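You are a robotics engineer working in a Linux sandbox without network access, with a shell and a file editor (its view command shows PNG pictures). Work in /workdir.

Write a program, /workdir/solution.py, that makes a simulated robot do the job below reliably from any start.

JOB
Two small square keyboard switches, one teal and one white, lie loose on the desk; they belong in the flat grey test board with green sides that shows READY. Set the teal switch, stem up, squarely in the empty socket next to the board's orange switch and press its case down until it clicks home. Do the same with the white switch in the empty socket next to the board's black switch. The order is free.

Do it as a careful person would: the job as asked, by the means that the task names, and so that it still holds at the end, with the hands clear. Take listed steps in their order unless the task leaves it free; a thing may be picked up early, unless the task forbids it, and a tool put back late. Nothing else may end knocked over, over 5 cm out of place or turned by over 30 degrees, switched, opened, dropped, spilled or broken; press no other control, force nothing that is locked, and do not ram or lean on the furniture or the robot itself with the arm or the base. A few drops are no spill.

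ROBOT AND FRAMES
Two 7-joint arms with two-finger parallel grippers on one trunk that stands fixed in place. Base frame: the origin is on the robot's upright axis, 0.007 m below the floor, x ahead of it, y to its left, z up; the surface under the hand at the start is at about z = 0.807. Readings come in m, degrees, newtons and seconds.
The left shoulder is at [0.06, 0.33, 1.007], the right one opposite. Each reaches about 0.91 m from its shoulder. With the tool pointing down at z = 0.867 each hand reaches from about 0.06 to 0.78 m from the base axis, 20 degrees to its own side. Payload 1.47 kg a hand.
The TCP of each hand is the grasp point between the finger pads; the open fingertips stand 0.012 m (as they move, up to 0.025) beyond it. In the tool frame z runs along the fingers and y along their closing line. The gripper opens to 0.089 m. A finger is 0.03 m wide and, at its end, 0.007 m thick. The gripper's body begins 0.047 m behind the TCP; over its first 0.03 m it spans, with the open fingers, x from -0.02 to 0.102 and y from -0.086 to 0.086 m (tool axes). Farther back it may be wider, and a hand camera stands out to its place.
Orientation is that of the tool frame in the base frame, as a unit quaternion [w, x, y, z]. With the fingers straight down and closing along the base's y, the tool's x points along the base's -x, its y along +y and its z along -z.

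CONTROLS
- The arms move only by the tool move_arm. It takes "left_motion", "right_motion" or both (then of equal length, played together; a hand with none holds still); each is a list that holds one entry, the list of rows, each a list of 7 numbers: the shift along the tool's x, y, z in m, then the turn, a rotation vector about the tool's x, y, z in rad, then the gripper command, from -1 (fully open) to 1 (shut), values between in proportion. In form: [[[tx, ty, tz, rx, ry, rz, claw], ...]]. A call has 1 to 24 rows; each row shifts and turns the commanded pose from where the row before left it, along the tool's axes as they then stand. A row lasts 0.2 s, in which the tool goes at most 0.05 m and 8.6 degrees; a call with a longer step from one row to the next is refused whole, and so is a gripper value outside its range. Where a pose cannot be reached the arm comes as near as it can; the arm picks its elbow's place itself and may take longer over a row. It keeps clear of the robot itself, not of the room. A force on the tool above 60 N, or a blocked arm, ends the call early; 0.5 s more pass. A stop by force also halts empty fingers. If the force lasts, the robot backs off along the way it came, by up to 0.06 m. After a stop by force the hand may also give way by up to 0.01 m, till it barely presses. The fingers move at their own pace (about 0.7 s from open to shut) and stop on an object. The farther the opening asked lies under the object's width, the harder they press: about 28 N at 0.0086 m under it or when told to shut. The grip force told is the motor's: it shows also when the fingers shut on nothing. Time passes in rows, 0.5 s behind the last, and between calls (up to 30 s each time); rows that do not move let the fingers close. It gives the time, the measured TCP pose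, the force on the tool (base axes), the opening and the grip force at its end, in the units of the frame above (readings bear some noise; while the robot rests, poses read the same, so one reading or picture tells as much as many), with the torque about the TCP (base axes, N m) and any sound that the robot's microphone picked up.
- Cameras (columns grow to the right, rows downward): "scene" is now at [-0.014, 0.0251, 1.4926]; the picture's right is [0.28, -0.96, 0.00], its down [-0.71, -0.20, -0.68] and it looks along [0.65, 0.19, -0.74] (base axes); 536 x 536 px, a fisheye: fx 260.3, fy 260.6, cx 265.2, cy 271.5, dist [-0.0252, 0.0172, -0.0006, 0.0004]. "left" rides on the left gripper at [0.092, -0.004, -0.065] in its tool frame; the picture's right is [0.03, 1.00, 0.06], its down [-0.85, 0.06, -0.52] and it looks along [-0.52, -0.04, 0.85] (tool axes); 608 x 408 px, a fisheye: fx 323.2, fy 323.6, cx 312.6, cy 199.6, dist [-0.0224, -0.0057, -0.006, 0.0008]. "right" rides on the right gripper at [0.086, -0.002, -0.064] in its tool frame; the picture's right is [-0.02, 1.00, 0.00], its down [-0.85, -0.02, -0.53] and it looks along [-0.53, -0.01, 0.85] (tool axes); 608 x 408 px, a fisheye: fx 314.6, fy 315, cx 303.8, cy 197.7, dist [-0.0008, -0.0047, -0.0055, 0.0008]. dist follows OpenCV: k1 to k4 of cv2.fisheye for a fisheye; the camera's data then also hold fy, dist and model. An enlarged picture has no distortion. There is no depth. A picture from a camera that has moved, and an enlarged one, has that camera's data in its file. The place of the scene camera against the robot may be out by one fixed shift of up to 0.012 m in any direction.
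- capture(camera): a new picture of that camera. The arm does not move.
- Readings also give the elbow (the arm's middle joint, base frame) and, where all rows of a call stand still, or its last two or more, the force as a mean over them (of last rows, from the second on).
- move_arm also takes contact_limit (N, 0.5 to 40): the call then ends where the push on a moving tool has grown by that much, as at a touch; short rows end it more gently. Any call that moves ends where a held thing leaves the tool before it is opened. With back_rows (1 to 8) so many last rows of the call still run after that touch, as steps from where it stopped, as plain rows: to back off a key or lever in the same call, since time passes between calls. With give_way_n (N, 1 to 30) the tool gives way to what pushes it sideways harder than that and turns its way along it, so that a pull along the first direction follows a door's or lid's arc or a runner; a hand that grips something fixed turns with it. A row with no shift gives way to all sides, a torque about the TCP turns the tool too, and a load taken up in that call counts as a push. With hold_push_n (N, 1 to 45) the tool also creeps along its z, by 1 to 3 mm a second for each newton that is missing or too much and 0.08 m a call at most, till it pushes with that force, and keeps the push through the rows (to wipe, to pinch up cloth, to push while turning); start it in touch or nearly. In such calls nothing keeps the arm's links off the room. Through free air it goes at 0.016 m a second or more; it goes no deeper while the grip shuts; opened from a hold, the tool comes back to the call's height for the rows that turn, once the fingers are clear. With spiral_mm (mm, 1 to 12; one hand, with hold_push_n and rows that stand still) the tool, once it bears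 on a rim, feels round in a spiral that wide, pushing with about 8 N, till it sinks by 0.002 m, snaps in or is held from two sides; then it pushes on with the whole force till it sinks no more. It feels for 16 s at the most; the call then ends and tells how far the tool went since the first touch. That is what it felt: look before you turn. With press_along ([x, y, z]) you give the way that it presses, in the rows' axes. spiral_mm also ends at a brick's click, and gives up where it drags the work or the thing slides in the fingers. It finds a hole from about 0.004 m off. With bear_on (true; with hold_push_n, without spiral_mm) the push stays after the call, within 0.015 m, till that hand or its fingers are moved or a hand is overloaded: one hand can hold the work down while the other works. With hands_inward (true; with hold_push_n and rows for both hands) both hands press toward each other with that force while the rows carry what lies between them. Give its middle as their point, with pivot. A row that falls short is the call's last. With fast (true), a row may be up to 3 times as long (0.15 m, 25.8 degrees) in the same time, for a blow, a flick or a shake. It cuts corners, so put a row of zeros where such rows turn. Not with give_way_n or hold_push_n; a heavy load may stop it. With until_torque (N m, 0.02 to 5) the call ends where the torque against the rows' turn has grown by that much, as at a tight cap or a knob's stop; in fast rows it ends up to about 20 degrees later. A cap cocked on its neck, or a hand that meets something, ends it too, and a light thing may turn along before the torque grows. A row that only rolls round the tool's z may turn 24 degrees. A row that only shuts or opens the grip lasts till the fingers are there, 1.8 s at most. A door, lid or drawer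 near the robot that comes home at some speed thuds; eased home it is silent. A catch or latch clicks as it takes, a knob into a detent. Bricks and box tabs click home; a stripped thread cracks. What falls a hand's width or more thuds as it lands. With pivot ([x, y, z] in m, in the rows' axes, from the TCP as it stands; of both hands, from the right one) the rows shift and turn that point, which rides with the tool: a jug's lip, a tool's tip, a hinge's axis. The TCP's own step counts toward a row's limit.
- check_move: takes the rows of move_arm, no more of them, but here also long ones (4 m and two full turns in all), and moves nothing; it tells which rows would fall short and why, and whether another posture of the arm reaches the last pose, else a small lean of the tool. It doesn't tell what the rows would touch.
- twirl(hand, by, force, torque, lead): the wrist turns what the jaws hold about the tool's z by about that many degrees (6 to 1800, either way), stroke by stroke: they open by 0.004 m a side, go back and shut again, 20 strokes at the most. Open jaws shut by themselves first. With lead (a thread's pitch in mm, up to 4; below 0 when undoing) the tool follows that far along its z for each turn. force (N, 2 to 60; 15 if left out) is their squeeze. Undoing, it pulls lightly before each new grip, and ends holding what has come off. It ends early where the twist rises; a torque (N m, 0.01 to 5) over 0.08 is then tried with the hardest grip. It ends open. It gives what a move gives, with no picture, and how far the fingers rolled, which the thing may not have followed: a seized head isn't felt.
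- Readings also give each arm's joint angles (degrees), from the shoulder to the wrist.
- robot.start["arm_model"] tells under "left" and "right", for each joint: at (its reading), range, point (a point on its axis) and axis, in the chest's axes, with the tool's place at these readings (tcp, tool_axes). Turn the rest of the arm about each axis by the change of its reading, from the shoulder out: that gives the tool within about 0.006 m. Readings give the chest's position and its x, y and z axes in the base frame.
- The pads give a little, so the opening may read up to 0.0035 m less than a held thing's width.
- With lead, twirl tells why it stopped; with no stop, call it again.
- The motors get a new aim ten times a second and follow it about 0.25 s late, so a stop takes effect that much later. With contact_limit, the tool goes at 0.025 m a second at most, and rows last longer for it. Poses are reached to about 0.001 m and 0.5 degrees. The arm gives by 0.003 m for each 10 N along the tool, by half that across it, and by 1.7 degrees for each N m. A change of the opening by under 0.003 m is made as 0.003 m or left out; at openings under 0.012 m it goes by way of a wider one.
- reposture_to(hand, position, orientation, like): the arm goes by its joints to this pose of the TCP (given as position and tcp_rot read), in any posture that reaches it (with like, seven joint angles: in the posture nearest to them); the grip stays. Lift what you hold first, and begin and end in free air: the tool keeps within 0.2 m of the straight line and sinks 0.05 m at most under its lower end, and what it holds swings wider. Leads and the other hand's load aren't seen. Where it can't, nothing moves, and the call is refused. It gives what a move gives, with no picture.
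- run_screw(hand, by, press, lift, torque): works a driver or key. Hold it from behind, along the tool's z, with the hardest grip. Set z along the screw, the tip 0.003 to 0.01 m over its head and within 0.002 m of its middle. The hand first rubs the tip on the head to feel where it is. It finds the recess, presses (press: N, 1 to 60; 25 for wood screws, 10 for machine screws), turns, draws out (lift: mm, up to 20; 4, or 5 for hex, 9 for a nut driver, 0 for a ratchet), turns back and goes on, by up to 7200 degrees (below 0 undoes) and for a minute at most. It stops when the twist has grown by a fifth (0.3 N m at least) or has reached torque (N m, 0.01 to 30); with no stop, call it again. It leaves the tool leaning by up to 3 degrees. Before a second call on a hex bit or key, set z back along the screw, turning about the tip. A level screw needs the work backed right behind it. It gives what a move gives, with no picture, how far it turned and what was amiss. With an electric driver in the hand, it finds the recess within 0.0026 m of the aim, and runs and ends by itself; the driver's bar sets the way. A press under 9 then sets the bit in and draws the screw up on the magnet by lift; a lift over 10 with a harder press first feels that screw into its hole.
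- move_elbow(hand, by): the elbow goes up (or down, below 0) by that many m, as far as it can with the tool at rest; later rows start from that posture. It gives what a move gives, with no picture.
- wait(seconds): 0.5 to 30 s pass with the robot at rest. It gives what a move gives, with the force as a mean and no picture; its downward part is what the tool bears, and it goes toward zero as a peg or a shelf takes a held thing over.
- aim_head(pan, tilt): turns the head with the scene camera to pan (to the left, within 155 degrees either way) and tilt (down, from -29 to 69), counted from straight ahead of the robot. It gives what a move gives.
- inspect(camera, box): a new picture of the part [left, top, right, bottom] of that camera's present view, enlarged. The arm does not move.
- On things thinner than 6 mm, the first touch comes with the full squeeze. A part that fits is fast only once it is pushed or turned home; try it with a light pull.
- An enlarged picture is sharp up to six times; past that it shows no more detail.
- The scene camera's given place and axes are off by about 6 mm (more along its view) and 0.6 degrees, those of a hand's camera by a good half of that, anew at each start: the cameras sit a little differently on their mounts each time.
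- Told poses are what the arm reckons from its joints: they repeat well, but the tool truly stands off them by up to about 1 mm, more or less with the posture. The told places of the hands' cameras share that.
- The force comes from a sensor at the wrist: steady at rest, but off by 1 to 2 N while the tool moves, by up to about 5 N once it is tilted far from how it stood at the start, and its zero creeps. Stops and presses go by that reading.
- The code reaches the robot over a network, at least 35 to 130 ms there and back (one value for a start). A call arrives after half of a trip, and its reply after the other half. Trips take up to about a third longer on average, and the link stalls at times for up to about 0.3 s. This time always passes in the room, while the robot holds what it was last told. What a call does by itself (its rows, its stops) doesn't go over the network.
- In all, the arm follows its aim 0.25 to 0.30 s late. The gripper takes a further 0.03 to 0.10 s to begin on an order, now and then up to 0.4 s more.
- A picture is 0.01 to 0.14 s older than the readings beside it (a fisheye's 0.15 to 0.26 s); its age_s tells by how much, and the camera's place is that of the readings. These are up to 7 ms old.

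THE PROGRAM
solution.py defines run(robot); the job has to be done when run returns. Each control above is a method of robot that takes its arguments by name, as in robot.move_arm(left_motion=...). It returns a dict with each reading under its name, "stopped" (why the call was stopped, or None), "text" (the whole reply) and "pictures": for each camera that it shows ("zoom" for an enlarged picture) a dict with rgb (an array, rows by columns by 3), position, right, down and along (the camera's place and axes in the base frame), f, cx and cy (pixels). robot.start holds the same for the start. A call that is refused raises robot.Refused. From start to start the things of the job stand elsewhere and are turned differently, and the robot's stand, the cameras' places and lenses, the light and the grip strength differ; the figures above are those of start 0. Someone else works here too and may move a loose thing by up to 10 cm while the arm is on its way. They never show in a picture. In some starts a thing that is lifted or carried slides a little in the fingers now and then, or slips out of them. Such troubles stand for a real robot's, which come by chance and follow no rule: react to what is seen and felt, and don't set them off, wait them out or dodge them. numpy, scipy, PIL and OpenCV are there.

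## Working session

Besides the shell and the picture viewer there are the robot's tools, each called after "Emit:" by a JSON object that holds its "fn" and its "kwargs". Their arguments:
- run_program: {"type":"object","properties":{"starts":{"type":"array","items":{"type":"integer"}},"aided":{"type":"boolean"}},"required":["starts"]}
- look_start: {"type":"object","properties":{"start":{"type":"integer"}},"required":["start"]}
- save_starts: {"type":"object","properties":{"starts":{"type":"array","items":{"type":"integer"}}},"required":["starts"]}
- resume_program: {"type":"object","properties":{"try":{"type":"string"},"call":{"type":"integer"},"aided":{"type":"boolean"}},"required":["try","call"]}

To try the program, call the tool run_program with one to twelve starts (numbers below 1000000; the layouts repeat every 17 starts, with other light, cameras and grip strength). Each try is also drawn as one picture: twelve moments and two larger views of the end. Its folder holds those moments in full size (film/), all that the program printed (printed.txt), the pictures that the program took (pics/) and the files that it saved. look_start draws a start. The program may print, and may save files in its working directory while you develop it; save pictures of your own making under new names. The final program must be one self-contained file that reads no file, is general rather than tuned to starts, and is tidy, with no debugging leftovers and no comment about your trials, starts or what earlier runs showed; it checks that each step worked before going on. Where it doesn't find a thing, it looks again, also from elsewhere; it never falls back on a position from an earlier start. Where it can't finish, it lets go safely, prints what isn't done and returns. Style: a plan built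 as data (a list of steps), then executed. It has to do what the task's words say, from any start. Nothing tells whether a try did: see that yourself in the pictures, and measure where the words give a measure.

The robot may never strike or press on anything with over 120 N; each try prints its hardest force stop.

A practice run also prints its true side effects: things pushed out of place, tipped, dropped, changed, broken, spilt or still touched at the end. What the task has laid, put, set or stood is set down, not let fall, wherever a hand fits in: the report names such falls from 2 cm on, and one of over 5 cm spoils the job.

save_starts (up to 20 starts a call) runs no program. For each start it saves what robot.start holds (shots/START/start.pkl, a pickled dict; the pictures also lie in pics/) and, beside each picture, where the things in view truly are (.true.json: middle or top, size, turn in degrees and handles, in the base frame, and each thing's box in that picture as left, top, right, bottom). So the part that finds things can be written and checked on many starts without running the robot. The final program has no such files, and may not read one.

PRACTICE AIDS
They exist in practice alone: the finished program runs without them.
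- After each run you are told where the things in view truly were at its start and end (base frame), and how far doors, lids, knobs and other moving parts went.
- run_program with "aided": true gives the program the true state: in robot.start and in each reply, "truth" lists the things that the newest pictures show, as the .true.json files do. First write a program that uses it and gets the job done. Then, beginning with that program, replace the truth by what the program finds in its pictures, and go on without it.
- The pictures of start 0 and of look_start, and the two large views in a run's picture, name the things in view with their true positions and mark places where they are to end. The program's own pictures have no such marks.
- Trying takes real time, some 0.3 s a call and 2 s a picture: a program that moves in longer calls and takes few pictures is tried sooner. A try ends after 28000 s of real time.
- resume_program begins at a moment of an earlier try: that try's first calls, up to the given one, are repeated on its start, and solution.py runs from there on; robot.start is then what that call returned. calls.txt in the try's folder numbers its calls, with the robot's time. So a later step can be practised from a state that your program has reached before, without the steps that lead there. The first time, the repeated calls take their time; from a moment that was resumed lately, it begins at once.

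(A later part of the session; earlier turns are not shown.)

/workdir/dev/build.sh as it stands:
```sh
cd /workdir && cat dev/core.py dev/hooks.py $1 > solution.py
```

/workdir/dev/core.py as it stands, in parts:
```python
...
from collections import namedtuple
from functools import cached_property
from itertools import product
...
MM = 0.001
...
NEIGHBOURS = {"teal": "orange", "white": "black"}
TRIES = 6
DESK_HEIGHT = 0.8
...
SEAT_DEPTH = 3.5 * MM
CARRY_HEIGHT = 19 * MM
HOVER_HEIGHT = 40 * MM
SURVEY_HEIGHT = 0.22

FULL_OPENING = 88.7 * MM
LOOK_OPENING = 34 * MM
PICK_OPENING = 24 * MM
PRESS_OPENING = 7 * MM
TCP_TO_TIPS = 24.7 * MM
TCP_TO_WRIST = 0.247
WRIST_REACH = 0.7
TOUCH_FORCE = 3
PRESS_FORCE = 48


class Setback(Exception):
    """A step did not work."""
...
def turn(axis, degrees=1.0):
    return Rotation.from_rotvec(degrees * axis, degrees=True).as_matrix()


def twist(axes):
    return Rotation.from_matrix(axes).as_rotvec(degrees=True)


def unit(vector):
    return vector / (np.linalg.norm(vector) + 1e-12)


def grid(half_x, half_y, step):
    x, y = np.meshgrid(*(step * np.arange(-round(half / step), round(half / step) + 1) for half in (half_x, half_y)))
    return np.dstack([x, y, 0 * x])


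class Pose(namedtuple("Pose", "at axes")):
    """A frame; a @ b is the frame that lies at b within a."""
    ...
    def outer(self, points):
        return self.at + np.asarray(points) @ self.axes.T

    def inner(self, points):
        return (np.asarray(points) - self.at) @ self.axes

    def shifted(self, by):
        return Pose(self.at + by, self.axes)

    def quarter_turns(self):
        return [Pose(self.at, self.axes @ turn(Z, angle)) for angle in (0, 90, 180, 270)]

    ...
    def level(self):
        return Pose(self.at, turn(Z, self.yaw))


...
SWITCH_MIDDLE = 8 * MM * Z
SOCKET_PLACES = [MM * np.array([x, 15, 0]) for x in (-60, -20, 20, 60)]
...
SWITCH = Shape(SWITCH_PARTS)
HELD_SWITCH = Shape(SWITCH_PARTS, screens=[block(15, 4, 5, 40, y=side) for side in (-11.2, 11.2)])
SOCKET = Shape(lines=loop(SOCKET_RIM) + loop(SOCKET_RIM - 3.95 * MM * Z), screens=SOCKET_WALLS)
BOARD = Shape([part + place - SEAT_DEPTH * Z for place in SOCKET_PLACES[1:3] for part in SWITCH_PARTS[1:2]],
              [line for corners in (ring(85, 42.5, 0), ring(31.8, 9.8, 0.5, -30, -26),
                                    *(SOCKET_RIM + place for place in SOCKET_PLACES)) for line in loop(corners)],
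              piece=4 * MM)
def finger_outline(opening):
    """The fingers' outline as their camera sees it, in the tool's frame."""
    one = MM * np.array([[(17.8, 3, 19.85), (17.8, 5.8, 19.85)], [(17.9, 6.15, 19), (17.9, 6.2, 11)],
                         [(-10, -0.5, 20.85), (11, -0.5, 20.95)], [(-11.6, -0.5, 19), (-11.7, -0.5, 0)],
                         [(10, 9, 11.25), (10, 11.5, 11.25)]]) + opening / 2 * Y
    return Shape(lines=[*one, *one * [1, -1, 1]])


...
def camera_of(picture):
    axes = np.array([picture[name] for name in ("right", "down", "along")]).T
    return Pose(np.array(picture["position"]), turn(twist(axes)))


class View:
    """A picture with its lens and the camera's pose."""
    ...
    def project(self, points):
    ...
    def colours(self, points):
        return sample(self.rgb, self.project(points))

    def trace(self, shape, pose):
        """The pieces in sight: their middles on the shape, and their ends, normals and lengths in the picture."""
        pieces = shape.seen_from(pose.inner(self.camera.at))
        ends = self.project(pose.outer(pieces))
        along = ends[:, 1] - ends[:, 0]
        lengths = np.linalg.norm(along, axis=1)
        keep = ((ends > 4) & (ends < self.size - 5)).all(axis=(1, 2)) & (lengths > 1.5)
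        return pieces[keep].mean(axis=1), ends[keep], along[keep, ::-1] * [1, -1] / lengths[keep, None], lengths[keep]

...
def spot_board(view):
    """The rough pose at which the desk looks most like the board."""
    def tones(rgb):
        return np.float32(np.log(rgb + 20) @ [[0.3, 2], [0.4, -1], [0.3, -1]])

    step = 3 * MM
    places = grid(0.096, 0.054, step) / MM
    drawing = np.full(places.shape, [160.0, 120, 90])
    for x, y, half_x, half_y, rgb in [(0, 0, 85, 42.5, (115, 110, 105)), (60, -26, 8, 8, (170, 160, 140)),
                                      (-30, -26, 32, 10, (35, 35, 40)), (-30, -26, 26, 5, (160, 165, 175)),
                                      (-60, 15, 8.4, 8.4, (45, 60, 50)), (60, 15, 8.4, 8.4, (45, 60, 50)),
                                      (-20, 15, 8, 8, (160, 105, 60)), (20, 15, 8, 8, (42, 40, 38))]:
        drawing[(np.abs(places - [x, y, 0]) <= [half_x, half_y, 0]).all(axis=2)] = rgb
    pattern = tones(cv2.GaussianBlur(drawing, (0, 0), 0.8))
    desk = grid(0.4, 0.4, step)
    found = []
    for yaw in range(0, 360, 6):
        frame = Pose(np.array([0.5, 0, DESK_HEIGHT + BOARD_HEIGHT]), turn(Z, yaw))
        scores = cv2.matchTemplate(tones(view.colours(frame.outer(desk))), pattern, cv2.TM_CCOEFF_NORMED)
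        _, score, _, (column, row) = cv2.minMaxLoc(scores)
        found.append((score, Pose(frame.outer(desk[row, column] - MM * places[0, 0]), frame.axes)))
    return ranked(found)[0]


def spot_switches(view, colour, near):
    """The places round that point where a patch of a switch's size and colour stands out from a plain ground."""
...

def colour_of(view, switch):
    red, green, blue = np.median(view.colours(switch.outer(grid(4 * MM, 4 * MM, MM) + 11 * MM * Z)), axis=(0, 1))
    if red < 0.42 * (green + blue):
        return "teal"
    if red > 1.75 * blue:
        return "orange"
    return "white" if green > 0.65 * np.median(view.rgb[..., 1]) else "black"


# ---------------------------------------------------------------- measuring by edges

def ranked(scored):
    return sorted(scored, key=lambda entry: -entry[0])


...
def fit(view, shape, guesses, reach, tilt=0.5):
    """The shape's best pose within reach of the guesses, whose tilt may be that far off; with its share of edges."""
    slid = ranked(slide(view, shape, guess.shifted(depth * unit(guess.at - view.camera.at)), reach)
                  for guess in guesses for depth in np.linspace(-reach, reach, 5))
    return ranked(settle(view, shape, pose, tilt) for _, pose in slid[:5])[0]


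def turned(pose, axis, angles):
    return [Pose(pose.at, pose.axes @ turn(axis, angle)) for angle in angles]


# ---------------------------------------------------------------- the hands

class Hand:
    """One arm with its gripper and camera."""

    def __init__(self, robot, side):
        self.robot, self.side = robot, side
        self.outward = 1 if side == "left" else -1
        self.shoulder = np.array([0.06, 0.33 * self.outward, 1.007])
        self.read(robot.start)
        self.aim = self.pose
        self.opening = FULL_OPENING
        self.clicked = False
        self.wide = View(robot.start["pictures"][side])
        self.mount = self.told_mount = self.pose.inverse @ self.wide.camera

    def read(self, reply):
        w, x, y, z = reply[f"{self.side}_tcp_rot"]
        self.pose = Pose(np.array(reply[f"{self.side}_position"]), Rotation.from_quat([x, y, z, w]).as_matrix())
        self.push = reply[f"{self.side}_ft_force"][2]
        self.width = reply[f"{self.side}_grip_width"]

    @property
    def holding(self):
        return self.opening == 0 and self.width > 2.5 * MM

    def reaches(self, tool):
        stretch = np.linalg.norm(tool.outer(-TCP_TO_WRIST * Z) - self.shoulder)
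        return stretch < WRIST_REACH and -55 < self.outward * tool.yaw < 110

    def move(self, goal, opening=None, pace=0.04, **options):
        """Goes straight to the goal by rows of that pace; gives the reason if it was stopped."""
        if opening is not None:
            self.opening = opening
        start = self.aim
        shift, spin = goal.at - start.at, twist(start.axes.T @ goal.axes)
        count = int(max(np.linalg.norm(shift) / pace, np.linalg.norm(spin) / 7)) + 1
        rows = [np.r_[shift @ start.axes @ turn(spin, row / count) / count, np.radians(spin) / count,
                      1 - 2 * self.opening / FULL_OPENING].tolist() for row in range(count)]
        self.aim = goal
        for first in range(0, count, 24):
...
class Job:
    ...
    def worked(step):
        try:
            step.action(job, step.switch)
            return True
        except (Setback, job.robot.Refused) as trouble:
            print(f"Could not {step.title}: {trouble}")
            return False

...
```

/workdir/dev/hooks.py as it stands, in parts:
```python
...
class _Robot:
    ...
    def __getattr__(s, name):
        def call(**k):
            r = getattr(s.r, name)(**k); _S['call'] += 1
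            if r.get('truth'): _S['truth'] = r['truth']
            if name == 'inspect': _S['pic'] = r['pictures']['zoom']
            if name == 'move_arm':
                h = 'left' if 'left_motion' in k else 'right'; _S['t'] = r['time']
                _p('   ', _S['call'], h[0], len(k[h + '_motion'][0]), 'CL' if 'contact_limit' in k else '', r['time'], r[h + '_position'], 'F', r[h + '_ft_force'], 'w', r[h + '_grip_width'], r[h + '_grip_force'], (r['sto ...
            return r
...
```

```bash
cd /workdir && python3 - <<'E'
s=open('dev/core.py').read()
a=s.index("def colour_of"); b=s.index("# ---------------------------------------------------------------- measuring")
s=s[:a]+'''def colour_of(view, switch, grey):
    """The name of a switch's colour, judged against what the camera makes of the board's grey."""
    red, green, blue = view.patch(switch.shifted(11 * MM * switch.axes[:, 2]), 4 * MM) / grey
    if red > 1.4 * blue:
        return "orange"
    if green < 0.7:
        return "black"
    return "teal" if red < 0.4 * (green + blue) else "white"


'''+s[b:]
s=s.replace('''    def trace(self''','''    def patch(self, pose, half):
        return np.median(self.colours(pose.outer(grid(half, half, MM))), axis=(0, 1))

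    def trace(self''')
a=s.index("# ---------------------------------------------------------------- the hands")
s=s[:a]+'''# ---------------------------------------------------------------- the hands

class Hand:
    """One arm with its gripper and camera."""

    def __init__(self, robot, side):
        self.robot, self.side = robot, side
        self.outward = 1 if side == "left" else -1
        self.shoulder = np.array([0.06, 0.33 * self.outward, 1.007])
        self.opening = FULL_OPENING
        self.clicked = False
        self.read(robot.start)
        self.aim = self.pose
        self.wide = View(robot.start["pictures"][side])
        self.mount = self.told_mount = self.pose.inverse @ self.wide.camera

    def read(self, reply):
        w, x, y, z = reply[f"{self.side}_tcp_rot"]
        self.pose = Pose(np.array(reply[f"{self.side}_position"]), Rotation.from_quat([x, y, z, w]).as_matrix())
        self.force = np.array(reply[f"{self.side}_ft_force"])
        self.width = reply[f"{self.side}_grip_width"]
        self.clicked |= any(sound in str(reply.get("heard")) for sound in ("snap", "click"))

    @property
    def holding(self):
        return self.opening == 0 and self.width > 2.5 * MM

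    @property
    def calibrated(self):
        return self.mount is not self.told_mount

    def reaches(self, tool):
        stretch = np.linalg.norm(tool.outer(-TCP_TO_WRIST * Z) - self.shoulder)
        return stretch < WRIST_REACH and -55 < self.outward * tool.yaw < 110

    def move(self, goal, opening=None, pace=0.035, **options):
        """Eases straight to the goal, by rows no longer than the pace; gives the reason if it was stopped."""
        if opening is not None:
            self.opening = opening
        start = self.aim
        shift, spin = goal.at - start.at, twist(start.axes.T @ goal.axes)
        count = 1 + int(np.pi / 2 * max(np.linalg.norm(shift) / pace, np.linalg.norm(spin) / 8))
        parts = (1 - np.cos(np.linspace(0, np.pi, count + 1))) / 2
        rows = [np.r_[part * shift @ start.axes @ turn(spin, done), part * np.radians(spin),
                      1 - 2 * self.opening / FULL_OPENING].tolist() for done, part in zip(parts, np.diff(parts))]
        for first in range(0, count, 24):
            reply = self.robot.move_arm(**{f"{self.side}_motion": [rows[first:first + 24]]}, **options)
            self.read(reply)
            if reply["stopped"]:
                done = np.clip((self.pose.at - start.at) @ shift / (shift @ shift + 1e-12), 0, 1)
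                self.aim = Pose(start.at + done * shift, start.axes @ turn(spin, done))
                return reply["stopped"]
        self.aim = goal
        return None

    def go(self, goal, opening=None, pace=0.035):
        """A move through free air. Rows start from the arm's aim, whose reckoning is drawn toward the readings."""
        for _ in range(3):
            stopped = self.move(goal, opening, min(pace, 3 * MM + np.linalg.norm(goal.at - self.aim.at) / 3))
            miss = self.aim.inverse @ self.pose
            if not stopped and np.linalg.norm(miss.at) < 2.5 * MM and np.linalg.norm(twist(miss.axes)) < 1.5:
                self.aim = self.aim @ Pose(miss.at / 4, turn(twist(miss.axes) / 4))
                return
            self.aim = self.pose
            if stopped:
                raise Setback(stopped)
        raise Setback("the arm does not reach")

    def touch(self, goal):
        """Feels its way toward the goal; tells whether it met something."""
        return bool(self.move(goal, pace=2.5 * MM, contact_limit=TOUCH_FORCE))

    def rise(self, height):
        if self.aim.at[2] < height - MM:
            self.go(self.aim.at_height(height))

    def travel(self, goal, opening):
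        """Takes the empty hand to the goal, above everything that lies on the desk."""
        self.rise(TRAVEL_HEIGHT)
        if goal.at[2] < TRAVEL_HEIGHT:
            self.go(goal.at_height(TRAVEL_HEIGHT), opening)
        self.go(goal, opening)

    def park(self):
        self.travel(Pose(self.shoulder + [0.22, 0, 0.07], turn(Y, 180)), self.opening)

    def picture(self, take):
        """A picture from the hand's camera, taken again if the arm was still swaying."""
        for _ in range(4):
            picture = take()
            tool = camera_of(picture) @ self.told_mount.inverse
            if np.linalg.norm(tool.at - self.pose.at) < 0.25 * MM:
                break
            self.read(self.robot.wait(seconds=1))
        self.pose = tool
        return View(picture, tool @ self.mount)

    def look(self):
        return self.picture(lambda: self.robot.capture(camera=self.side)["pictures"][self.side])

    def zoom(self, point, radius):
        """An enlarged picture of what lies within that radius of the point."""
        local = (self.pose @ self.mount).inner(point)
        half = int(np.clip(self.wide.focal[0] * radius / np.linalg.norm(local), 45, 200))
        middle = np.clip(self.wide.project(self.wide.camera.outer(local)), half, self.wide.size - half).astype(int)
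        box = np.r_[middle - half, middle + half].tolist()
        return self.picture(lambda: self.robot.inspect(camera=self.side, box=box)["pictures"]["zoom"])

    def calibrate(self):
        """Finds how the camera truly sits on the hand, from where it sees the fingers."""
        view = self.zoom(self.pose.outer([0.005, 0, 0.018]), 0.035)
        share, tool = fit(view, finger_outline(self.width), [self.pose], 12 * MM, tilt=0.3)
        if share > 0.8:
            self.mount = tool.inverse @ view.camera


# ---------------------------------------------------------------- the steps

class Stage(IntEnum):
    LOOSE, HELD, INSERTED, CLICKED, CHECKED = range(5)


class Switch:
    """What is known of one switch that is to be seated."""

    def __init__(self, colour, neighbour):
        self.colour, self.neighbour = colour, neighbour
        self.pose = None
        self.stage = Stage.LOOSE
        self.tries = TRIES


def grip_with(lean):
    """A switch's pose in the tool's frame, held by its case with its foot standing out below the fingers."""
    tips = MM * (5 * Z + np.sin(np.radians(lean)) * np.array([20, 0, 10]))
    return (Pose(tips, turn(Y, 180 - lean)) @ Pose(-TCP_TO_TIPS * Z, np.eye(3))).inverse


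class Job:
    """The steps of the job, and what they have found out so far."""

    def __init__(self, robot):
        self.robot = robot
        self.hands = [Hand(robot, "left"), Hand(robot, "right")]
        self.hand = self.hands[0]
        self.board = spot_board(View(robot.start["pictures"]["scene"]))
        self.grey = self.sockets = self.grip = self.seat = None

    def look_round(self, near):
        """Wide views of the desk: first of the given place, then from elsewhere."""
        others = [np.array([x, y, near[2]]) for x, y in product((0.38, 0.58), (-0.1, 0.08, 0.26))]
        for place in [near, *sorted(others, key=lambda other: np.linalg.norm(other - near))]:
            x, y = np.clip(place[:2] - [0.03, 0], [0.3, -0.1], [0.58, 0.3])
            tool = Pose(np.array([x, y, SURVEY_HEIGHT]), turn(Y, 180))
            while not self.hand.reaches(tool):
                tool = tool.shifted(0.02 * unit(self.hand.shoulder - tool.at))
            self.hand.travel(tool, LOOK_OPENING)
            if not self.hand.calibrated:
                self.hand.calibrate()
            yield self.hand.look()

    def make_room(self, _):
        self.hands[1].park()

    def find_board(self, _):
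        for wide in self.look_round(self.board.at):
            rough = spot_board(wide)
            view = self.hand.zoom(rough.at, 0.11)
            share, board = fit(view, BOARD, turned(rough, Z, (-4, -2, 0, 2, 4)), 15 * MM)
            grey = view.patch(board, 40 * MM)
            places = [Pose(board.outer(place), board.level.axes) for place in SOCKET_PLACES]
            sockets = {colour_of(view, places[fitted].shifted(-SEAT_DEPTH * Z), grey): places[empty]
                       for fitted, empty in ((1, 0), (2, 3))}
            if share > 0.5 and set(sockets) == set(NEIGHBOURS.values()):
                self.board, self.grey, self.sockets = board, grey, sockets
                return
        raise Setback("it is not to be seen")

    def measure(self, guesses, reach):
        """The pose of a switch near the guesses, or None, and its colour."""
        view = self.hand.zoom(guesses[0].outer(SWITCH_MIDDLE), 14 * MM + reach)
        share, pose = fit(view, SWITCH, guesses, reach, tilt=1)
        return (pose, colour_of(view, pose, self.grey)) if share > 0.55 else (None, None)

    def find_switch(self, switch):
        near = (switch.pose or self.board).at_height(self.board.at[2] - 5 * MM).at
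        for wide in self.look_round(near):
            for place in spot_switches(wide, switch.colour, near):
                pose, colour = self.measure(turned(Pose(place - SWITCH_MIDDLE, np.eye(3)), Z, range(0, 90, 9)), 14 * MM)
                if colour == switch.colour:
                    switch.pose = pose
                    return
        raise Setback("it is not to be seen")

    def remeasure(self, switch, reach):
        pose, _ = self.measure(turned(switch.pose, Z, (-6, 0, 6)), reach)
        if pose is None:
            raise Setback("it is no longer where it was")
        switch.pose = pose

    def in_socket(self, pose):
        offset = self.seat.inner(pose.at)
        return np.linalg.norm(offset[:2]) < 8 * MM and offset[2] < -1.3 * MM

    def crowding(self, tool):
        """How much of the board lies where the open fingers would be."""
        x, y, z = tool.inner(self.board.outer(BOARD.points)).T
        return np.sum((np.abs(x) < 18 * MM) & (np.abs(y) < PICK_OPENING / 2 + 16 * MM) & (z < TCP_TO_TIPS - 2 * MM))

    def choose_grip(self, switch):
        """Picks the hand, lean and turns that leave the fingers room and reach both switch and socket."""
        ways = []
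        for hand, lean, pose, seat in product(self.hands, (0, 8, 15), switch.pose.quarter_turns(),
                                              self.sockets[switch.neighbour].quarter_turns()):
            grip = grip_with(lean)
            if hand.reaches(pose @ grip.inverse) and hand.reaches(seat @ grip.inverse):
                cost = (100 * self.crowding(pose @ grip.inverse) + 15 * lean + 60 * (hand is not self.hand)
                        + abs(pose.yaw) + abs(seat.yaw))
                ways.append((-cost, hand, grip, pose, seat))
        if not ways:
            raise Setback("no hand reaches both it and its socket")
        _, hand, self.grip, switch.pose, self.seat = ranked(ways)[0]
        if hand is not self.hand:
            self.hand.park()
            self.hand = hand

    def tool_at(self, pose, above=0.0):
        """The tool's pose that has the switch, in the present grip, so far above the given pose."""
        return pose.shifted(above * Z) @ self.grip.inverse

    def approach(self, switch):
        self.hand.travel(self.tool_at(switch.pose, HOVER_GAP), LOOK_OPENING)
        self.hand.calibrate()
        if not self.hand.calibrated:
            raise Setback("the camera does not make out the fingers")
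        self.remeasure(switch, 12 * MM)
        switch.stage = max(switch.stage, Stage.INSERTED) if self.in_socket(switch.pose) else Stage.LOOSE

    def pick_up(self, switch):
        hand = self.hand
        hand.go(self.tool_at(switch.pose, 20 * MM), PICK_OPENING)
        if hand.touch(self.tool_at(switch.pose)):
            raise Setback("the fingers met something on the way down")
        self.remeasure(switch, 2 * MM)
        hand.move(hand.aim, opening=0)
        if not 13 * MM < hand.width < 17 * MM:
            raise Setback("the fingers did not shut on its case")
        self.grip = hand.pose.inverse @ switch.pose
        hand.clicked = False

    def carry_over(self, place):
        """Takes the held switch over a place, just high enough to clear the board's switches."""
        self.hand.go(self.tool_at(place.at_height(self.seat.at[2] + CARRY_GAP)), pace=0.025)
        if not self.hand.holding:
            raise Setback("it slipped out of the fingers")

    def line_up(self):
        """Holds the switch above its socket and measures both in one picture."""
        self.carry_over(self.seat)
        view = self.hand.zoom(self.seat.at + 15 * MM * Z, 26 * MM)
        share, seat = fit(view, SOCKET, [self.seat], 8 * MM)
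        if share < 0.65:
            raise Setback("the empty socket is no longer where it was")
        share, held = fit(view, HELD_SWITCH, turned(self.hand.pose @ self.grip, Y, (-10, 0, 10)), 6 * MM, tilt=3)
        if share < 0.5:
            raise Setback("it does not sit squarely in the fingers")
        self.seat, self.grip = seat.level, self.hand.pose.inverse @ held

    def set_in(self, switch):
        hand = self.hand
        self.carry_over(switch.pose)
        for _ in range(TRIES):
            self.line_up()
            hand.go(self.tool_at(self.seat, 4 * MM))
            met = hand.touch(self.tool_at(self.seat, -7 * MM))
            if met and hand.holding and self.in_socket(hand.pose @ self.grip):
                switch.pose = hand.pose @ self.grip
                return
        raise Setback("it keeps landing on the socket's rim")

    def press_home(self, switch):
        """Presses the case down: by the grip, or else with the fingertips on either side of the stem."""
        hand = self.hand
        if not hand.holding:
            hand.clicked = False
            hand.go(self.tool_at(switch.pose, 16 * MM), PRESS_OPENING)
            if not hand.touch(self.tool_at(switch.pose, 2 * MM)):
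                raise Setback("the fingertips did not meet its case")
        touching = hand.force
        for _ in range(PRESS_STEPS):
            push = hand.force - touching
            if hand.clicked or push[2] > PRESS_FORCE:
                break
            give_way = np.clip(0.2 * MM * push[:2], -MM, MM)
            if hand.move(hand.aim.shifted([*give_way, -2 * MM])):
                break
        hand.move(Pose(hand.pose.at, hand.aim.axes), pace=6 * MM)
        if not hand.clicked:
            raise Setback("it did not click")

    def let_go(self, switch):
        """Frees the hand; a switch that it still carries is first set down where it was taken."""
        hand = self.hand
        if switch.stage == Stage.HELD:
            if hand.holding:
                self.carry_over(hand.pose @ self.grip)
                self.carry_over(switch.pose)
                hand.touch(self.tool_at(switch.pose, -5 * MM))
            switch.pose, switch.stage = hand.pose @ self.grip, Stage.LOOSE
        if hand.holding:
            hand.move(hand.aim, PICK_OPENING)
        hand.rise(self.board.at[2] + TCP_TO_TIPS + HOVER_GAP)

    def check(self, switch):
        self.let_go(switch)
        self.remeasure(switch, 10 * MM)
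        if not self.in_socket(switch.pose):
            raise Setback("it is not in its socket")

    def withdraw(self, _):
        self.hand.park()


# ---------------------------------------------------------------- the plan

Step = namedtuple("Step", "title action switch outcome", defaults=(None, None))


def build_plan(switches):
    plan = [Step("make room", Job.make_room)]
    for switch in switches:
        name = f"the {switch.colour} switch"
        plan += [Step("find the board", Job.find_board, switch),
                 Step(f"find {name}", Job.find_switch, switch),
                 Step(f"choose a grip on {name}", Job.choose_grip, switch),
                 Step(f"go to {name}", Job.approach, switch),
                 Step(f"pick up {name}", Job.pick_up, switch, Stage.HELD),
                 Step(f"set {name} in its socket", Job.set_in, switch, Stage.INSERTED),
                 Step(f"press {name} home", Job.press_home, switch, Stage.CLICKED),
                 Step(f"release and check {name}", Job.check, switch, Stage.CHECKED)]
    return plan + [Step("take the hand away", Job.withdraw)]


def attempt(step, job):
    """Does a step, unless its outcome holds already; tells whether it worked."""
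    if step.outcome and step.switch.stage >= step.outcome:
        return True
    try:
        step.action(job, step.switch)
    except (Setback, job.robot.Refused) as trouble:
        print(f"Could not {step.title}: {trouble}")
        return False
    if step.outcome:
        step.switch.stage = step.outcome
    return True


def execute(plan, job):
    """Does the steps in turn. After a setback the hand is freed and that switch's steps begin anew."""
    waiting = list(plan)
    while waiting:
        step = waiting.pop(0)
        switch = step.switch
        if attempt(step, job) or switch is None:
            continue
        for _ in range(3):
            if attempt(Step("free the hand", Job.let_go, switch), job):
                break
        switch.tries -= 1
        again = [other for other in plan if other.switch is switch and switch.tries > 0]
        waiting = again + [other for other in waiting if other.switch is not switch]


def run(robot):
    switches = [Switch(colour, neighbour) for colour, neighbour in NEIGHBOURS.items()]
    execute(build_plan(switches), Job(robot))
    for switch in switches:
        verdict = "Done" if switch.stage == Stage.CHECKED else f"NOT done (it is {switch.stage.name.lower()})"
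        print(f"{verdict}: seating the {switch.colour} switch next to the {switch.neighbour} one.")
'''
s=s.replace("    return ranked(found)[0]\n","    return ranked(found)[0][1]\n")
s=s.replace("from functools","from enum import IntEnum\nfrom functools")
s=s.replace('''CARRY_HEIGHT = 19 * MM
HOVER_HEIGHT = 40 * MM
SURVEY_HEIGHT = 0.22
''','''CARRY_GAP = 20 * MM
HOVER_GAP = 40 * MM
TRAVEL_HEIGHT = DESK_HEIGHT + 0.11
SURVEY_HEIGHT = DESK_HEIGHT + 0.22
''').replace("PRESS_FORCE = 48\n","PRESS_FORCE = 46\nPRESS_STEPS = 20\n")
s=s.replace('''    def quarter_turns''','''    def at_height(self, z):
        return Pose(np.r_[self.at[:2], z], self.axes)

    def quarter_turns''')
open('dev/core.py','w').write(s)
E
sed -i "s/if name == 'inspect': _S/if name == 'wait': _p('    wait')\n            if name == 'inspect': _S/" dev/hooks.py
sh dev/build.sh; python3 -c "
import sys; sys.path.insert(0,'dev'); import core; print(list(core.Stage))"
```

```text
[<Stage.LOOSE: 0>, <Stage.HELD: 1>, <Stage.INSERTED: 2>, <Stage.CLICKED: 3>, <Stage.CHECKED: 4>]
```

Emit:
{"fn": "run_program", "kwargs": {"starts": [13,14,2,9,31,8], "aided": true}}

```text
start 13: the program ran to its end; ended at 198 s after 199 calls; force stops 0; side effects: none; picture: runs/011_start13/film.png
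truly, at the start (base frame, m): hot-swap board middle [0.546, -0.118, 0.81], turned 55.0 degrees; hot-swap switch middle [0.522, -0.126, 0.825], turned 55.0 degrees; computer glass door middle [0.739, -0.45, 0.925], turned to 0.0 degrees (shut 0.0, open 100.0); hot-swap switch middle [0.545, -0.093, 0.825], turned 55.0 degrees; hot-swap board test button middle [0.6, -0.083, 0.822], slid to -0.0 (shut 0.0, open 0.002); desk standing height button middle [0.469, -0.201, 0.737], slid to -0.0 (shut 0.0, open 0.002); desk sitting height button middle [0.468, -0.172, 0.737], slid to -0.0 (shut 0.0, open 0.002); desk down button middle [0.467, -0.143, 0.737], slid to -0.0 (shut 0.0, open 0.002); desk up button middle [0.466, -0.114, 0.737], slid to -0.0 (shut 0.0, open 0.002); hot-swap switch middle [0.626, 0.092, 0.808], turned -88.0 degrees; computer power button middle [0.745, -0.592, 1.06], slid to -0.0 (shut 0.0, open 0.002); hot-swap switch middle [0.742, 0.097, 0.808], turned -84.0 degrees
truly, at the end (base frame, m): hot-swap board middle [0.544, -0.12, 0.81], turned 55.0 degrees; hot-swap switch middle [0.498, -0.161, 0.825], turned -124.0 degrees; hot-swap switch middle [0.521, -0.128, 0.825], turned 55.0 degrees; desk standing height button middle [0.469, -0.201, 0.737], slid to -0.0 (shut 0.0, open 0.002); desk sitting height button middle [0.468, -0.172, 0.737], slid to -0.0 (shut 0.0, open 0.002); desk down button middle [0.467, -0.143, 0.737], slid to -0.0 (shut 0.0, open 0.002); hot-swap switch middle [0.543, -0.095, 0.825], turned 55.0 degrees; desk up button middle [0.466, -0.114, 0.737], slid to -0.0 (shut 0.0, open 0.002)
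truly, parts that move: computer glass door turns from 0 (shut) to 100 (open) degrees: 0 at the start, 0 to 0 on the way, 0 at the end; hot-swap board test button slides from 0 (shut) to 2 (open) mm: -0 at the start, -0 to -0 on the way, -0 at the end; desk standing height button slides from 0 (shut) to 2 (open) mm: -0 at the start, -0 to -0 on the way, -0 at the end; desk sitting height button slides from 0 (shut) to 2 (open) mm: -0 at the start, -0 to -0 on the way, -0 at the end; desk down button slides from 0 (shut) to 2 (open) mm: -0 at the start, -0 to -0 on the way, -0 at the end; desk up button slides from 0 (shut) to 2 (open) mm: -0 at the start, -0 to -0 on the way, -0 at the end; computer power button slides from 0 (shut) to 2 (open) mm: -0 at the start, -0 to -0 on the way, -0 at the end; mouse scroll wheel turns from 0 (shut) to 360 (open) degrees: 0 at the start, 0 to 0 on the way, 0 at the end
Done: seating the teal switch next to the orange one.
Done: seating the white switch next to the black one.
time 197.8 fits 36

start 14: the program ran to its end; ended at 493 s after 558 calls; force stops 0; side effects: hotswap/switch1 tipped; picture: runs/011_start14/film.png
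truly, at the start (base frame, m): hot-swap board middle [0.622, -0.092, 0.817], turned 74.0 degrees; hot-swap switch middle [0.602, -0.107, 0.832], turned 74.0 degrees; hot-swap switch middle [0.613, -0.069, 0.832], turned 74.0 degrees; desk standing height button middle [0.397, -0.164, 0.744], slid to -0.0 (shut 0.0, open 0.002); desk sitting height button middle [0.4, -0.135, 0.744], slid to -0.0 (shut 0.0, open 0.002); desk down button middle [0.402, -0.107, 0.744], slid to -0.0 (shut 0.0, open 0.002); computer glass door middle [0.636, -0.444, 0.932], turned to 0.0 degrees (shut 0.0, open 100.0); desk up button middle [0.405, -0.078, 0.744], slid to -0.0 (shut 0.0, open 0.002); hot-swap switch middle [0.606, 0.109, 0.815], turned -98.0 degrees; hot-swap board test button middle [0.663, -0.042, 0.829], slid to -0.0 (shut 0.0, open 0.002); hot-swap switch middle [0.7, 0.09, 0.815], turned -96.0 degrees; mouse middle [0.77, 0.318, 0.83], turned -107.0 degrees
truly, at the end (base frame, m): hot-swap board middle [0.622, -0.093, 0.817], turned 74.0 degrees; computer glass door middle [0.636, -0.444, 0.932], turned to 0.0 degrees (shut 0.0, open 100.0); desk down button middle [0.402, -0.107, 0.744], slid to -0.0 (shut 0.0, open 0.002); desk up button middle [0.405, -0.078, 0.744], slid to -0.0 (shut 0.0, open 0.002); hot-swap switch middle [0.594, -0.135, 0.835], turned -159.0 degrees
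truly, parts that move: desk standing height button slides from 0 (shut) to 2 (open) mm: -0 at the start, -0 to -0 on the way, -0 at the end; desk sitting height button slides from 0 (shut) to 2 (open) mm: -0 at the start, -0 to -0 on the way, -0 at the end; desk down button slides from 0 (shut) to 2 (open) mm: -0 at the start, -0 to -0 on the way, -0 at the end; computer glass door turns from 0 (shut) to 100 (open) degrees: 0 at the start, 0 to 0 on the way, 0 at the end; desk up button slides from 0 (shut) to 2 (open) mm: -0 at the start, -0 to -0 on the way, -0 at the end; hot-swap board test button slides from 0 (shut) to 2 (open) mm: -0 at the start, -0 to -0 on the way, -0 at the end; mouse scroll wheel turns from 0 (shut) to 360 (open) degrees: 0 at the start, 0 to 0 on the way, 0 at the end; mini radio tuning dial turns from 0 (shut) to 270 (open) degrees: 0 at the start, 0 to 0 on the way, 0 at the end
Could not press the teal switch home: it did not click
Could not find the teal switch: it is not to be seen
Could not find the teal switch: it is not to be seen
Could not find the teal switch: it is not to be seen
Could not find the teal switch: it is not to be seen
Could not find the teal switch: it is not to be seen
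NOT done (it is inserted): seating the teal switch next to the orange one.
Done: seating the white switch next to the black one.
time 493.0 fits 199

start 2: the program ran to its end; ended at 136 s after 130 calls; force stops 0; side effects: none; picture: runs/011_start2/film.png
truly, at the start (base frame, m): hot-swap board middle [0.321, 0.053, 0.801], turned -102.0 degrees; mouse scroll wheel middle [0.584, 0.339, 0.821], turned to 0.0 degrees (shut 0.0, open 360.0); mouse middle [0.555, 0.349, 0.814], turned -97.0 degrees; desk keyboard second control key middle [0.531, 0.494, 0.821], slid to -0.0 (shut 0.0, open 0.004); desk keyboard second shift key middle [0.548, 0.511, 0.821], slid to -0.0 (shut 0.0, open 0.004); desk keyboard enter key middle [0.568, 0.509, 0.82], slid to -0.0 (shut 0.0, open 0.004); desk keyboard backslash key middle [0.587, 0.504, 0.821], slid to -0.0 (shut 0.0, open 0.004); desk keyboard menu key middle [0.528, 0.518, 0.821], slid to -0.0 (shut 0.0, open 0.004); desk keyboard backspace key middle [0.606, 0.511, 0.821], slid to -0.0 (shut 0.0, open 0.004); desk keyboard close-bracket key middle [0.584, 0.528, 0.821], slid to -0.0 (shut 0.0, open 0.004); desk keyboard quote key middle [0.564, 0.539, 0.82], slid to -0.0 (shut 0.0, open 0.004); desk keyboard function key middle [0.525, 0.542, 0.821], slid to -0.0 (shut 0.0, open 0.004); desk keyboard slash key middle [0.544, 0.546, 0.821], slid to -0.0 (shut 0.0, open 0.004); desk keyboard equals key middle [0.602, 0.539, 0.821], slid to -0.0 (shut 0.0, open 0.004); desk keyboard open-bracket key middle [0.582, 0.546, 0.821], slid to -0.0 (shut 0.0, open 0.004); desk keyboard semicolon key middle [0.561, 0.558, 0.82], slid to -0.0 (shut 0.0, open 0.004)
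truly, at the end (base frame, m): hot-swap board middle [0.323, 0.055, 0.801], turned -102.0 degrees; computer glass door middle [0.561, -0.424, 0.916], turned to 0.0 degrees (shut 0.0, open 100.0); hot-swap switch middle [0.35, 0.11, 0.816], turned -102.0 degrees; hot-swap switch middle [0.342, 0.071, 0.816], turned -102.0 degrees; desk standing height button middle [0.276, -0.193, 0.728], slid to -0.0 (shut 0.0, open 0.002); mouse middle [0.555, 0.349, 0.814], turned -97.0 degrees; desk sitting height button middle [0.273, -0.164, 0.728], slid to -0.0 (shut 0.0, open 0.002); desk keyboard second control key middle [0.531, 0.494, 0.821], slid to -0.0 (shut 0.0, open 0.004); desk down button middle [0.27, -0.135, 0.728], slid to -0.0 (shut 0.0, open 0.002); hot-swap switch middle [0.334, 0.032, 0.816], turned -102.0 degrees; desk keyboard menu key middle [0.528, 0.518, 0.821], slid to -0.0 (shut 0.0, open 0.004); desk keyboard second shift key middle [0.548, 0.511, 0.821], slid to -0.0 (shut 0.0, open 0.004); desk keyboard function key middle [0.525, 0.542, 0.821], slid to -0.0 (shut 0.0, open 0.004); wrist rest middle [0.413, 0.611, 0.803], turned -83.0 degrees; desk up button middle [0.268, -0.106, 0.728], slid to -0.0 (shut 0.0, open 0.002); hot-swap switch middle [0.325, -0.007, 0.816], turned -102.0 degrees
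truly, parts that move: mouse scroll wheel turns from 0 (shut) to 360 (open) degrees: 0 at the start, 0 to 0 on the way, 0 at the end; desk keyboard second control key slides from 0 (shut) to 4 (open) mm: -0 at the start, -0 to -0 on the way, -0 at the end; desk keyboard second shift key slides from 0 (shut) to 4 (open) mm: -0 at the start, -0 to -0 on the way, -0 at the end; desk keyboard enter key slides from 0 (shut) to 4 (open) mm: -0 at the start, -0 to -0 on the way, -0 at the end; desk keyboard backslash key slides from 0 (shut) to 4 (open) mm: -0 at the start, -0 to -0 on the way, -0 at the end; desk keyboard menu key slides from 0 (shut) to 4 (open) mm: -0 at the start, -0 to -0 on the way, -0 at the end; desk keyboard backspace key slides from 0 (shut) to 4 (open) mm: -0 at the start, -0 to -0 on the way, -0 at the end; desk keyboard close-bracket key slides from 0 (shut) to 4 (open) mm: -0 at the start, -0 to -0 on the way, -0 at the end
Done: seating the teal switch next to the orange one.
Done: seating the white switch next to the black one.
time 135.8 fits 25

start 9: the program ran to its end; ended at 208 s after 202 calls; force stops 0; side effects: none; picture: runs/011_start9/film.png
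truly, at the start (base frame, m): hot-swap board middle [0.492, 0.014, 0.804], turned -8.0 degrees; hot-swap switch middle [0.474, 0.031, 0.819], turned -8.0 degrees; hot-swap switch middle [0.514, 0.026, 0.819], turned -8.0 degrees; hot-swap board test button middle [0.548, -0.019, 0.816], slid to -0.0 (shut 0.0, open 0.002); hot-swap switch middle [0.478, 0.094, 0.802], turned -87.0 degrees; desk up button middle [0.292, -0.104, 0.731], slid to -0.0 (shut 0.0, open 0.002); desk down button middle [0.291, -0.133, 0.731], slid to -0.0 (shut 0.0, open 0.002); desk sitting height button middle [0.291, -0.162, 0.731], slid to -0.0 (shut 0.0, open 0.002); desk standing height button middle [0.291, -0.191, 0.731], slid to -0.0 (shut 0.0, open 0.002); mouse middle [0.623, 0.32, 0.817], turned -102.0 degrees; hot-swap switch middle [0.577, 0.109, 0.802], turned -85.0 degrees; desk keyboard second control key middle [0.614, 0.467, 0.824], slid to -0.0 (shut 0.0, open 0.004); computer glass door middle [0.552, -0.45, 0.919], turned to 0.0 degrees (shut 0.0, open 100.0); desk keyboard menu key middle [0.614, 0.49, 0.824], slid to -0.0 (shut 0.0, open 0.004); desk keyboard second shift key middle [0.633, 0.481, 0.823], slid to -0.0 (shut 0.0, open 0.004); desk keyboard function key middle [0.613, 0.514, 0.824], slid to -0.0 (shut 0.0, open 0.004)
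truly, at the end (base frame, m): hot-swap board middle [0.492, 0.013, 0.804], turned -8.0 degrees; computer glass door middle [0.552, -0.45, 0.919], turned to 0.0 degrees (shut 0.0, open 100.0); desk standing height button middle [0.291, -0.191, 0.731], slid to -0.0 (shut 0.0, open 0.002); desk sitting height button middle [0.291, -0.162, 0.731], slid to -0.0 (shut 0.0, open 0.002); desk down button middle [0.291, -0.133, 0.731], slid to -0.0 (shut 0.0, open 0.002); desk up button middle [0.292, -0.104, 0.731], slid to -0.0 (shut 0.0, open 0.002); hot-swap switch middle [0.435, 0.036, 0.819], turned -98.0 degrees; mouse middle [0.623, 0.32, 0.817], turned -102.0 degrees; hot-swap switch middle [0.475, 0.03, 0.819], turned -8.0 degrees; desk keyboard second control key middle [0.614, 0.467, 0.824], slid to -0.0 (shut 0.0, open 0.004); wrist rest middle [0.509, 0.594, 0.806], turned -88.0 degrees; desk keyboard menu key middle [0.614, 0.49, 0.824], slid to -0.0 (shut 0.0, open 0.004)
truly, parts that move: hot-swap board test button slides from 0 (shut) to 2 (open) mm: -0 at the start, -0 to -0 on the way, -0 at the end; desk up button slides from 0 (shut) to 2 (open) mm: -0 at the start, -0 to -0 on the way, -0 at the end; desk down button slides from 0 (shut) to 2 (open) mm: -0 at the start, -0 to -0 on the way, -0 at the end; desk sitting height button slides from 0 (shut) to 2 (open) mm: -0 at the start, -0 to -0 on the way, -0 at the end; desk standing height button slides from 0 (shut) to 2 (open) mm: -0 at the start, -0 to -0 on the way, -0 at the end; desk keyboard second control key slides from 0 (shut) to 4 (open) mm: -0 at the start, -0 to -0 on the way, -0 at the end; computer glass door turns from 0 (shut) to 100 (open) degrees: 0 at the start, 0 to 0 on the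 way, 0 at the end; desk keyboard menu key slides from 0 (shut) to 4 (open) mm: -0 at the start, -0 to -0 on the way, -0 at the end
Could not set the white switch in its socket: stopped in row 4 (left hand): the held thing left the tool; the commanded pose is now the measured one
Could not set the white switch in its socket: stopped in row 4 (left hand): the held thing left the tool; the commanded pose is now the measured one
Done: seating the teal switch next to the orange one.
Done: seating the white switch next to the black one.
time 207.9 fits 35

start 31: the program ran to its end; ended at 162 s after 156 calls; force stops 0; side effects: none; picture: runs/011_start31/film.png
truly, at the start (base frame, m): hot-swap board middle [0.622, -0.092, 0.817], turned 74.0 degrees; hot-swap switch middle [0.602, -0.107, 0.832], turned 74.0 degrees; desk standing height button middle [0.397, -0.164, 0.744], slid to -0.0 (shut 0.0, open 0.002); desk sitting height button middle [0.4, -0.135, 0.744], slid to -0.0 (shut 0.0, open 0.002); desk down button middle [0.402, -0.107, 0.744], slid to -0.0 (shut 0.0, open 0.002); hot-swap switch middle [0.613, -0.069, 0.832], turned 74.0 degrees; desk up button middle [0.405, -0.078, 0.744], slid to -0.0 (shut 0.0, open 0.002); hot-swap switch middle [0.606, 0.109, 0.815], turned -98.0 degrees; hot-swap board test button middle [0.663, -0.042, 0.829], slid to -0.0 (shut 0.0, open 0.002); computer glass door middle [0.636, -0.444, 0.932], turned to 0.0 degrees (shut 0.0, open 100.0); mouse middle [0.77, 0.318, 0.83], turned -107.0 degrees; hot-swap switch middle [0.7, 0.09, 0.815], turned -96.0 degrees; desk keyboard second control key middle [0.773, 0.465, 0.837], slid to -0.0 (shut 0.0, open 0.004); desk keyboard menu key middle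 [0.774, 0.488, 0.837], slid to -0.0 (shut 0.0, open 0.004); desk keyboard second shift key middle [0.793, 0.478, 0.836], slid to -0.0 (shut 0.0, open 0.004); desk keyboard function key middle [0.776, 0.512, 0.837], slid to -0.0 (shut 0.0, open 0.004)
truly, at the end (base frame, m): hot-swap board middle [0.624, -0.096, 0.817], turned 73.0 degrees; desk standing height button middle [0.397, -0.164, 0.744], slid to -0.0 (shut 0.0, open 0.002); computer glass door middle [0.636, -0.444, 0.932], turned to 0.0 degrees (shut 0.0, open 100.0); desk down button middle [0.402, -0.107, 0.744], slid to -0.0 (shut 0.0, open 0.002); computer power button middle [0.625, -0.585, 1.067], slid to -0.0 (shut 0.0, open 0.002); desk up button middle [0.405, -0.078, 0.744], slid to -0.0 (shut 0.0, open 0.002); hot-swap switch middle [0.592, -0.149, 0.832], turned -107.0 degrees
truly, parts that move: desk standing height button slides from 0 (shut) to 2 (open) mm: -0 at the start, -0 to -0 on the way, -0 at the end; desk sitting height button slides from 0 (shut) to 2 (open) mm: -0 at the start, -0 to -0 on the way, -0 at the end; desk down button slides from 0 (shut) to 2 (open) mm: -0 at the start, -0 to -0 on the way, -0 at the end; desk up button slides from 0 (shut) to 2 (open) mm: -0 at the start, -0 to -0 on the way, -0 at the end; hot-swap board test button slides from 0 (shut) to 2 (open) mm: -0 at the start, -0 to -0 on the way, -0 at the end; computer glass door turns from 0 (shut) to 100 (open) degrees: 0 at the start, 0 to 0 on the way, 0 at the end; desk keyboard second control key slides from 0 (shut) to 4 (open) mm: -0 at the start, -0 to -0 on the way, -0 at the end; desk keyboard menu key slides from 0 (shut) to 4 (open) mm: -0 at the start, -0 to -0 on the way, -0 at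 the end
Done: seating the teal switch next to the orange one.
Done: seating the white switch next to the black one.
time 162.1 fits 22

start 8: the program ran to its end; ended at 102 s after 89 calls; force stops 0; side effects: none; picture: runs/011_start8/film.png
truly, at the start (base frame, m): hot-swap board middle [0.438, -0.143, 0.806], turned -16.0 degrees; hot-swap switch middle [0.423, -0.124, 0.821], turned -16.0 degrees; hot-swap switch middle [0.462, -0.134, 0.821], turned -16.0 degrees; hot-swap board test button middle [0.489, -0.184, 0.818], slid to -0.0 (shut 0.0, open 0.002); hot-swap switch middle [0.439, 0.128, 0.804], turned -90.0 degrees; hot-swap switch middle [0.532, 0.132, 0.804], turned -84.0 degrees; computer glass door middle [0.566, -0.403, 0.921], turned to 0.0 degrees (shut 0.0, open 100.0); mouse middle [0.569, 0.37, 0.819], turned -97.0 degrees; mouse scroll wheel middle [0.597, 0.36, 0.826], turned to 0.0 degrees (shut 0.0, open 360.0); desk keyboard second control key middle [0.547, 0.516, 0.826], slid to -0.0 (shut 0.0, open 0.004); computer power button middle [0.58, -0.544, 1.056], slid to -0.0 (shut 0.0, open 0.002); desk keyboard menu key middle [0.544, 0.539, 0.826], slid to -0.0 (shut 0.0, open 0.004); desk keyboard second shift key middle [0.564, 0.532, 0.825], slid to -0.0 (shut 0.0, open 0.004); monitor power button middle [0.801, 0.308, 1.008], slid to -0.0 (shut 0.0, open 0.002); desk keyboard enter key middle [0.583, 0.529, 0.825], slid to -0.0 (shut 0.0, open 0.004); desk keyboard backslash key middle [0.603, 0.525, 0.826], slid to -0.0 (shut 0.0, open 0.004)
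truly, at the end (base frame, m): hot-swap board middle [0.441, -0.145, 0.806], turned -16.0 degrees; computer glass door middle [0.566, -0.403, 0.921], turned to 0.0 degrees (shut 0.0, open 100.0); hot-swap switch middle [0.387, -0.114, 0.821], turned -106.0 degrees; hot-swap switch middle [0.425, -0.125, 0.821], turned -16.0 degrees; hot-swap board test button middle [0.492, -0.185, 0.818], slid to -0.0 (shut 0.0, open 0.002); hot-swap switch middle [0.464, -0.136, 0.821], turned -16.0 degrees; desk standing height button middle [0.283, -0.168, 0.733], slid to -0.0 (shut 0.0, open 0.002); hot-swap switch middle [0.502, -0.147, 0.821], turned -106.0 degrees; mouse middle [0.569, 0.37, 0.819], turned -97.0 degrees; desk sitting height button middle [0.281, -0.139, 0.733], slid to -0.0 (shut 0.0, open 0.002); desk down button middle [0.278, -0.111, 0.733], slid to -0.0 (shut 0.0, open 0.002); desk keyboard second control key middle [0.547, 0.516, 0.826], slid to -0.0 (shut 0.0, open 0.004); desk keyboard menu key middle [0.544, 0.539, 0.826], slid to -0.0 (shut 0.0, open 0.004); desk up button middle [0.276, -0.082, 0.733], slid to -0.0 (shut 0.0, open 0.002); desk keyboard second shift key middle [0.564, 0.532, 0.825], slid to -0.0 (shut 0.0, open 0.004); desk keyboard function key middle [0.541, 0.563, 0.826], slid to -0.0 (shut 0.0, open 0.004)
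truly, parts that move: hot-swap board test button slides from 0 (shut) to 2 (open) mm: -0 at the start, -0 to -0 on the way, -0 at the end; computer glass door turns from 0 (shut) to 100 (open) degrees: 0 at the start, 0 to 0 on the way, 0 at the end; mouse scroll wheel turns from 0 (shut) to 360 (open) degrees: 0 at the start, 0 to 0 on the way, 0 at the end; desk keyboard second control key slides from 0 (shut) to 4 (open) mm: -0 at the start, -0 to -0 on the way, -0 at the end; computer power button slides from 0 (shut) to 2 (open) mm: -0 at the start, -0 to -0 on the way, -0 at the end; desk keyboard menu key slides from 0 (shut) to 4 (open) mm: -0 at the start, -0 to -0 on the way, -0 at the end; desk keyboard second shift key slides from 0 (shut) to 4 (open) mm: -0 at the start, -0 to -0 on the way, -0 at the end; monitor power button slides from 0 (shut) to 2 (open) mm: -0 at the start, -0 to -0 on the way, -0 at the end
Done: seating the teal switch next to the orange one.
Done: seating the white switch next to the black one.
time 102.1 fits 20
```

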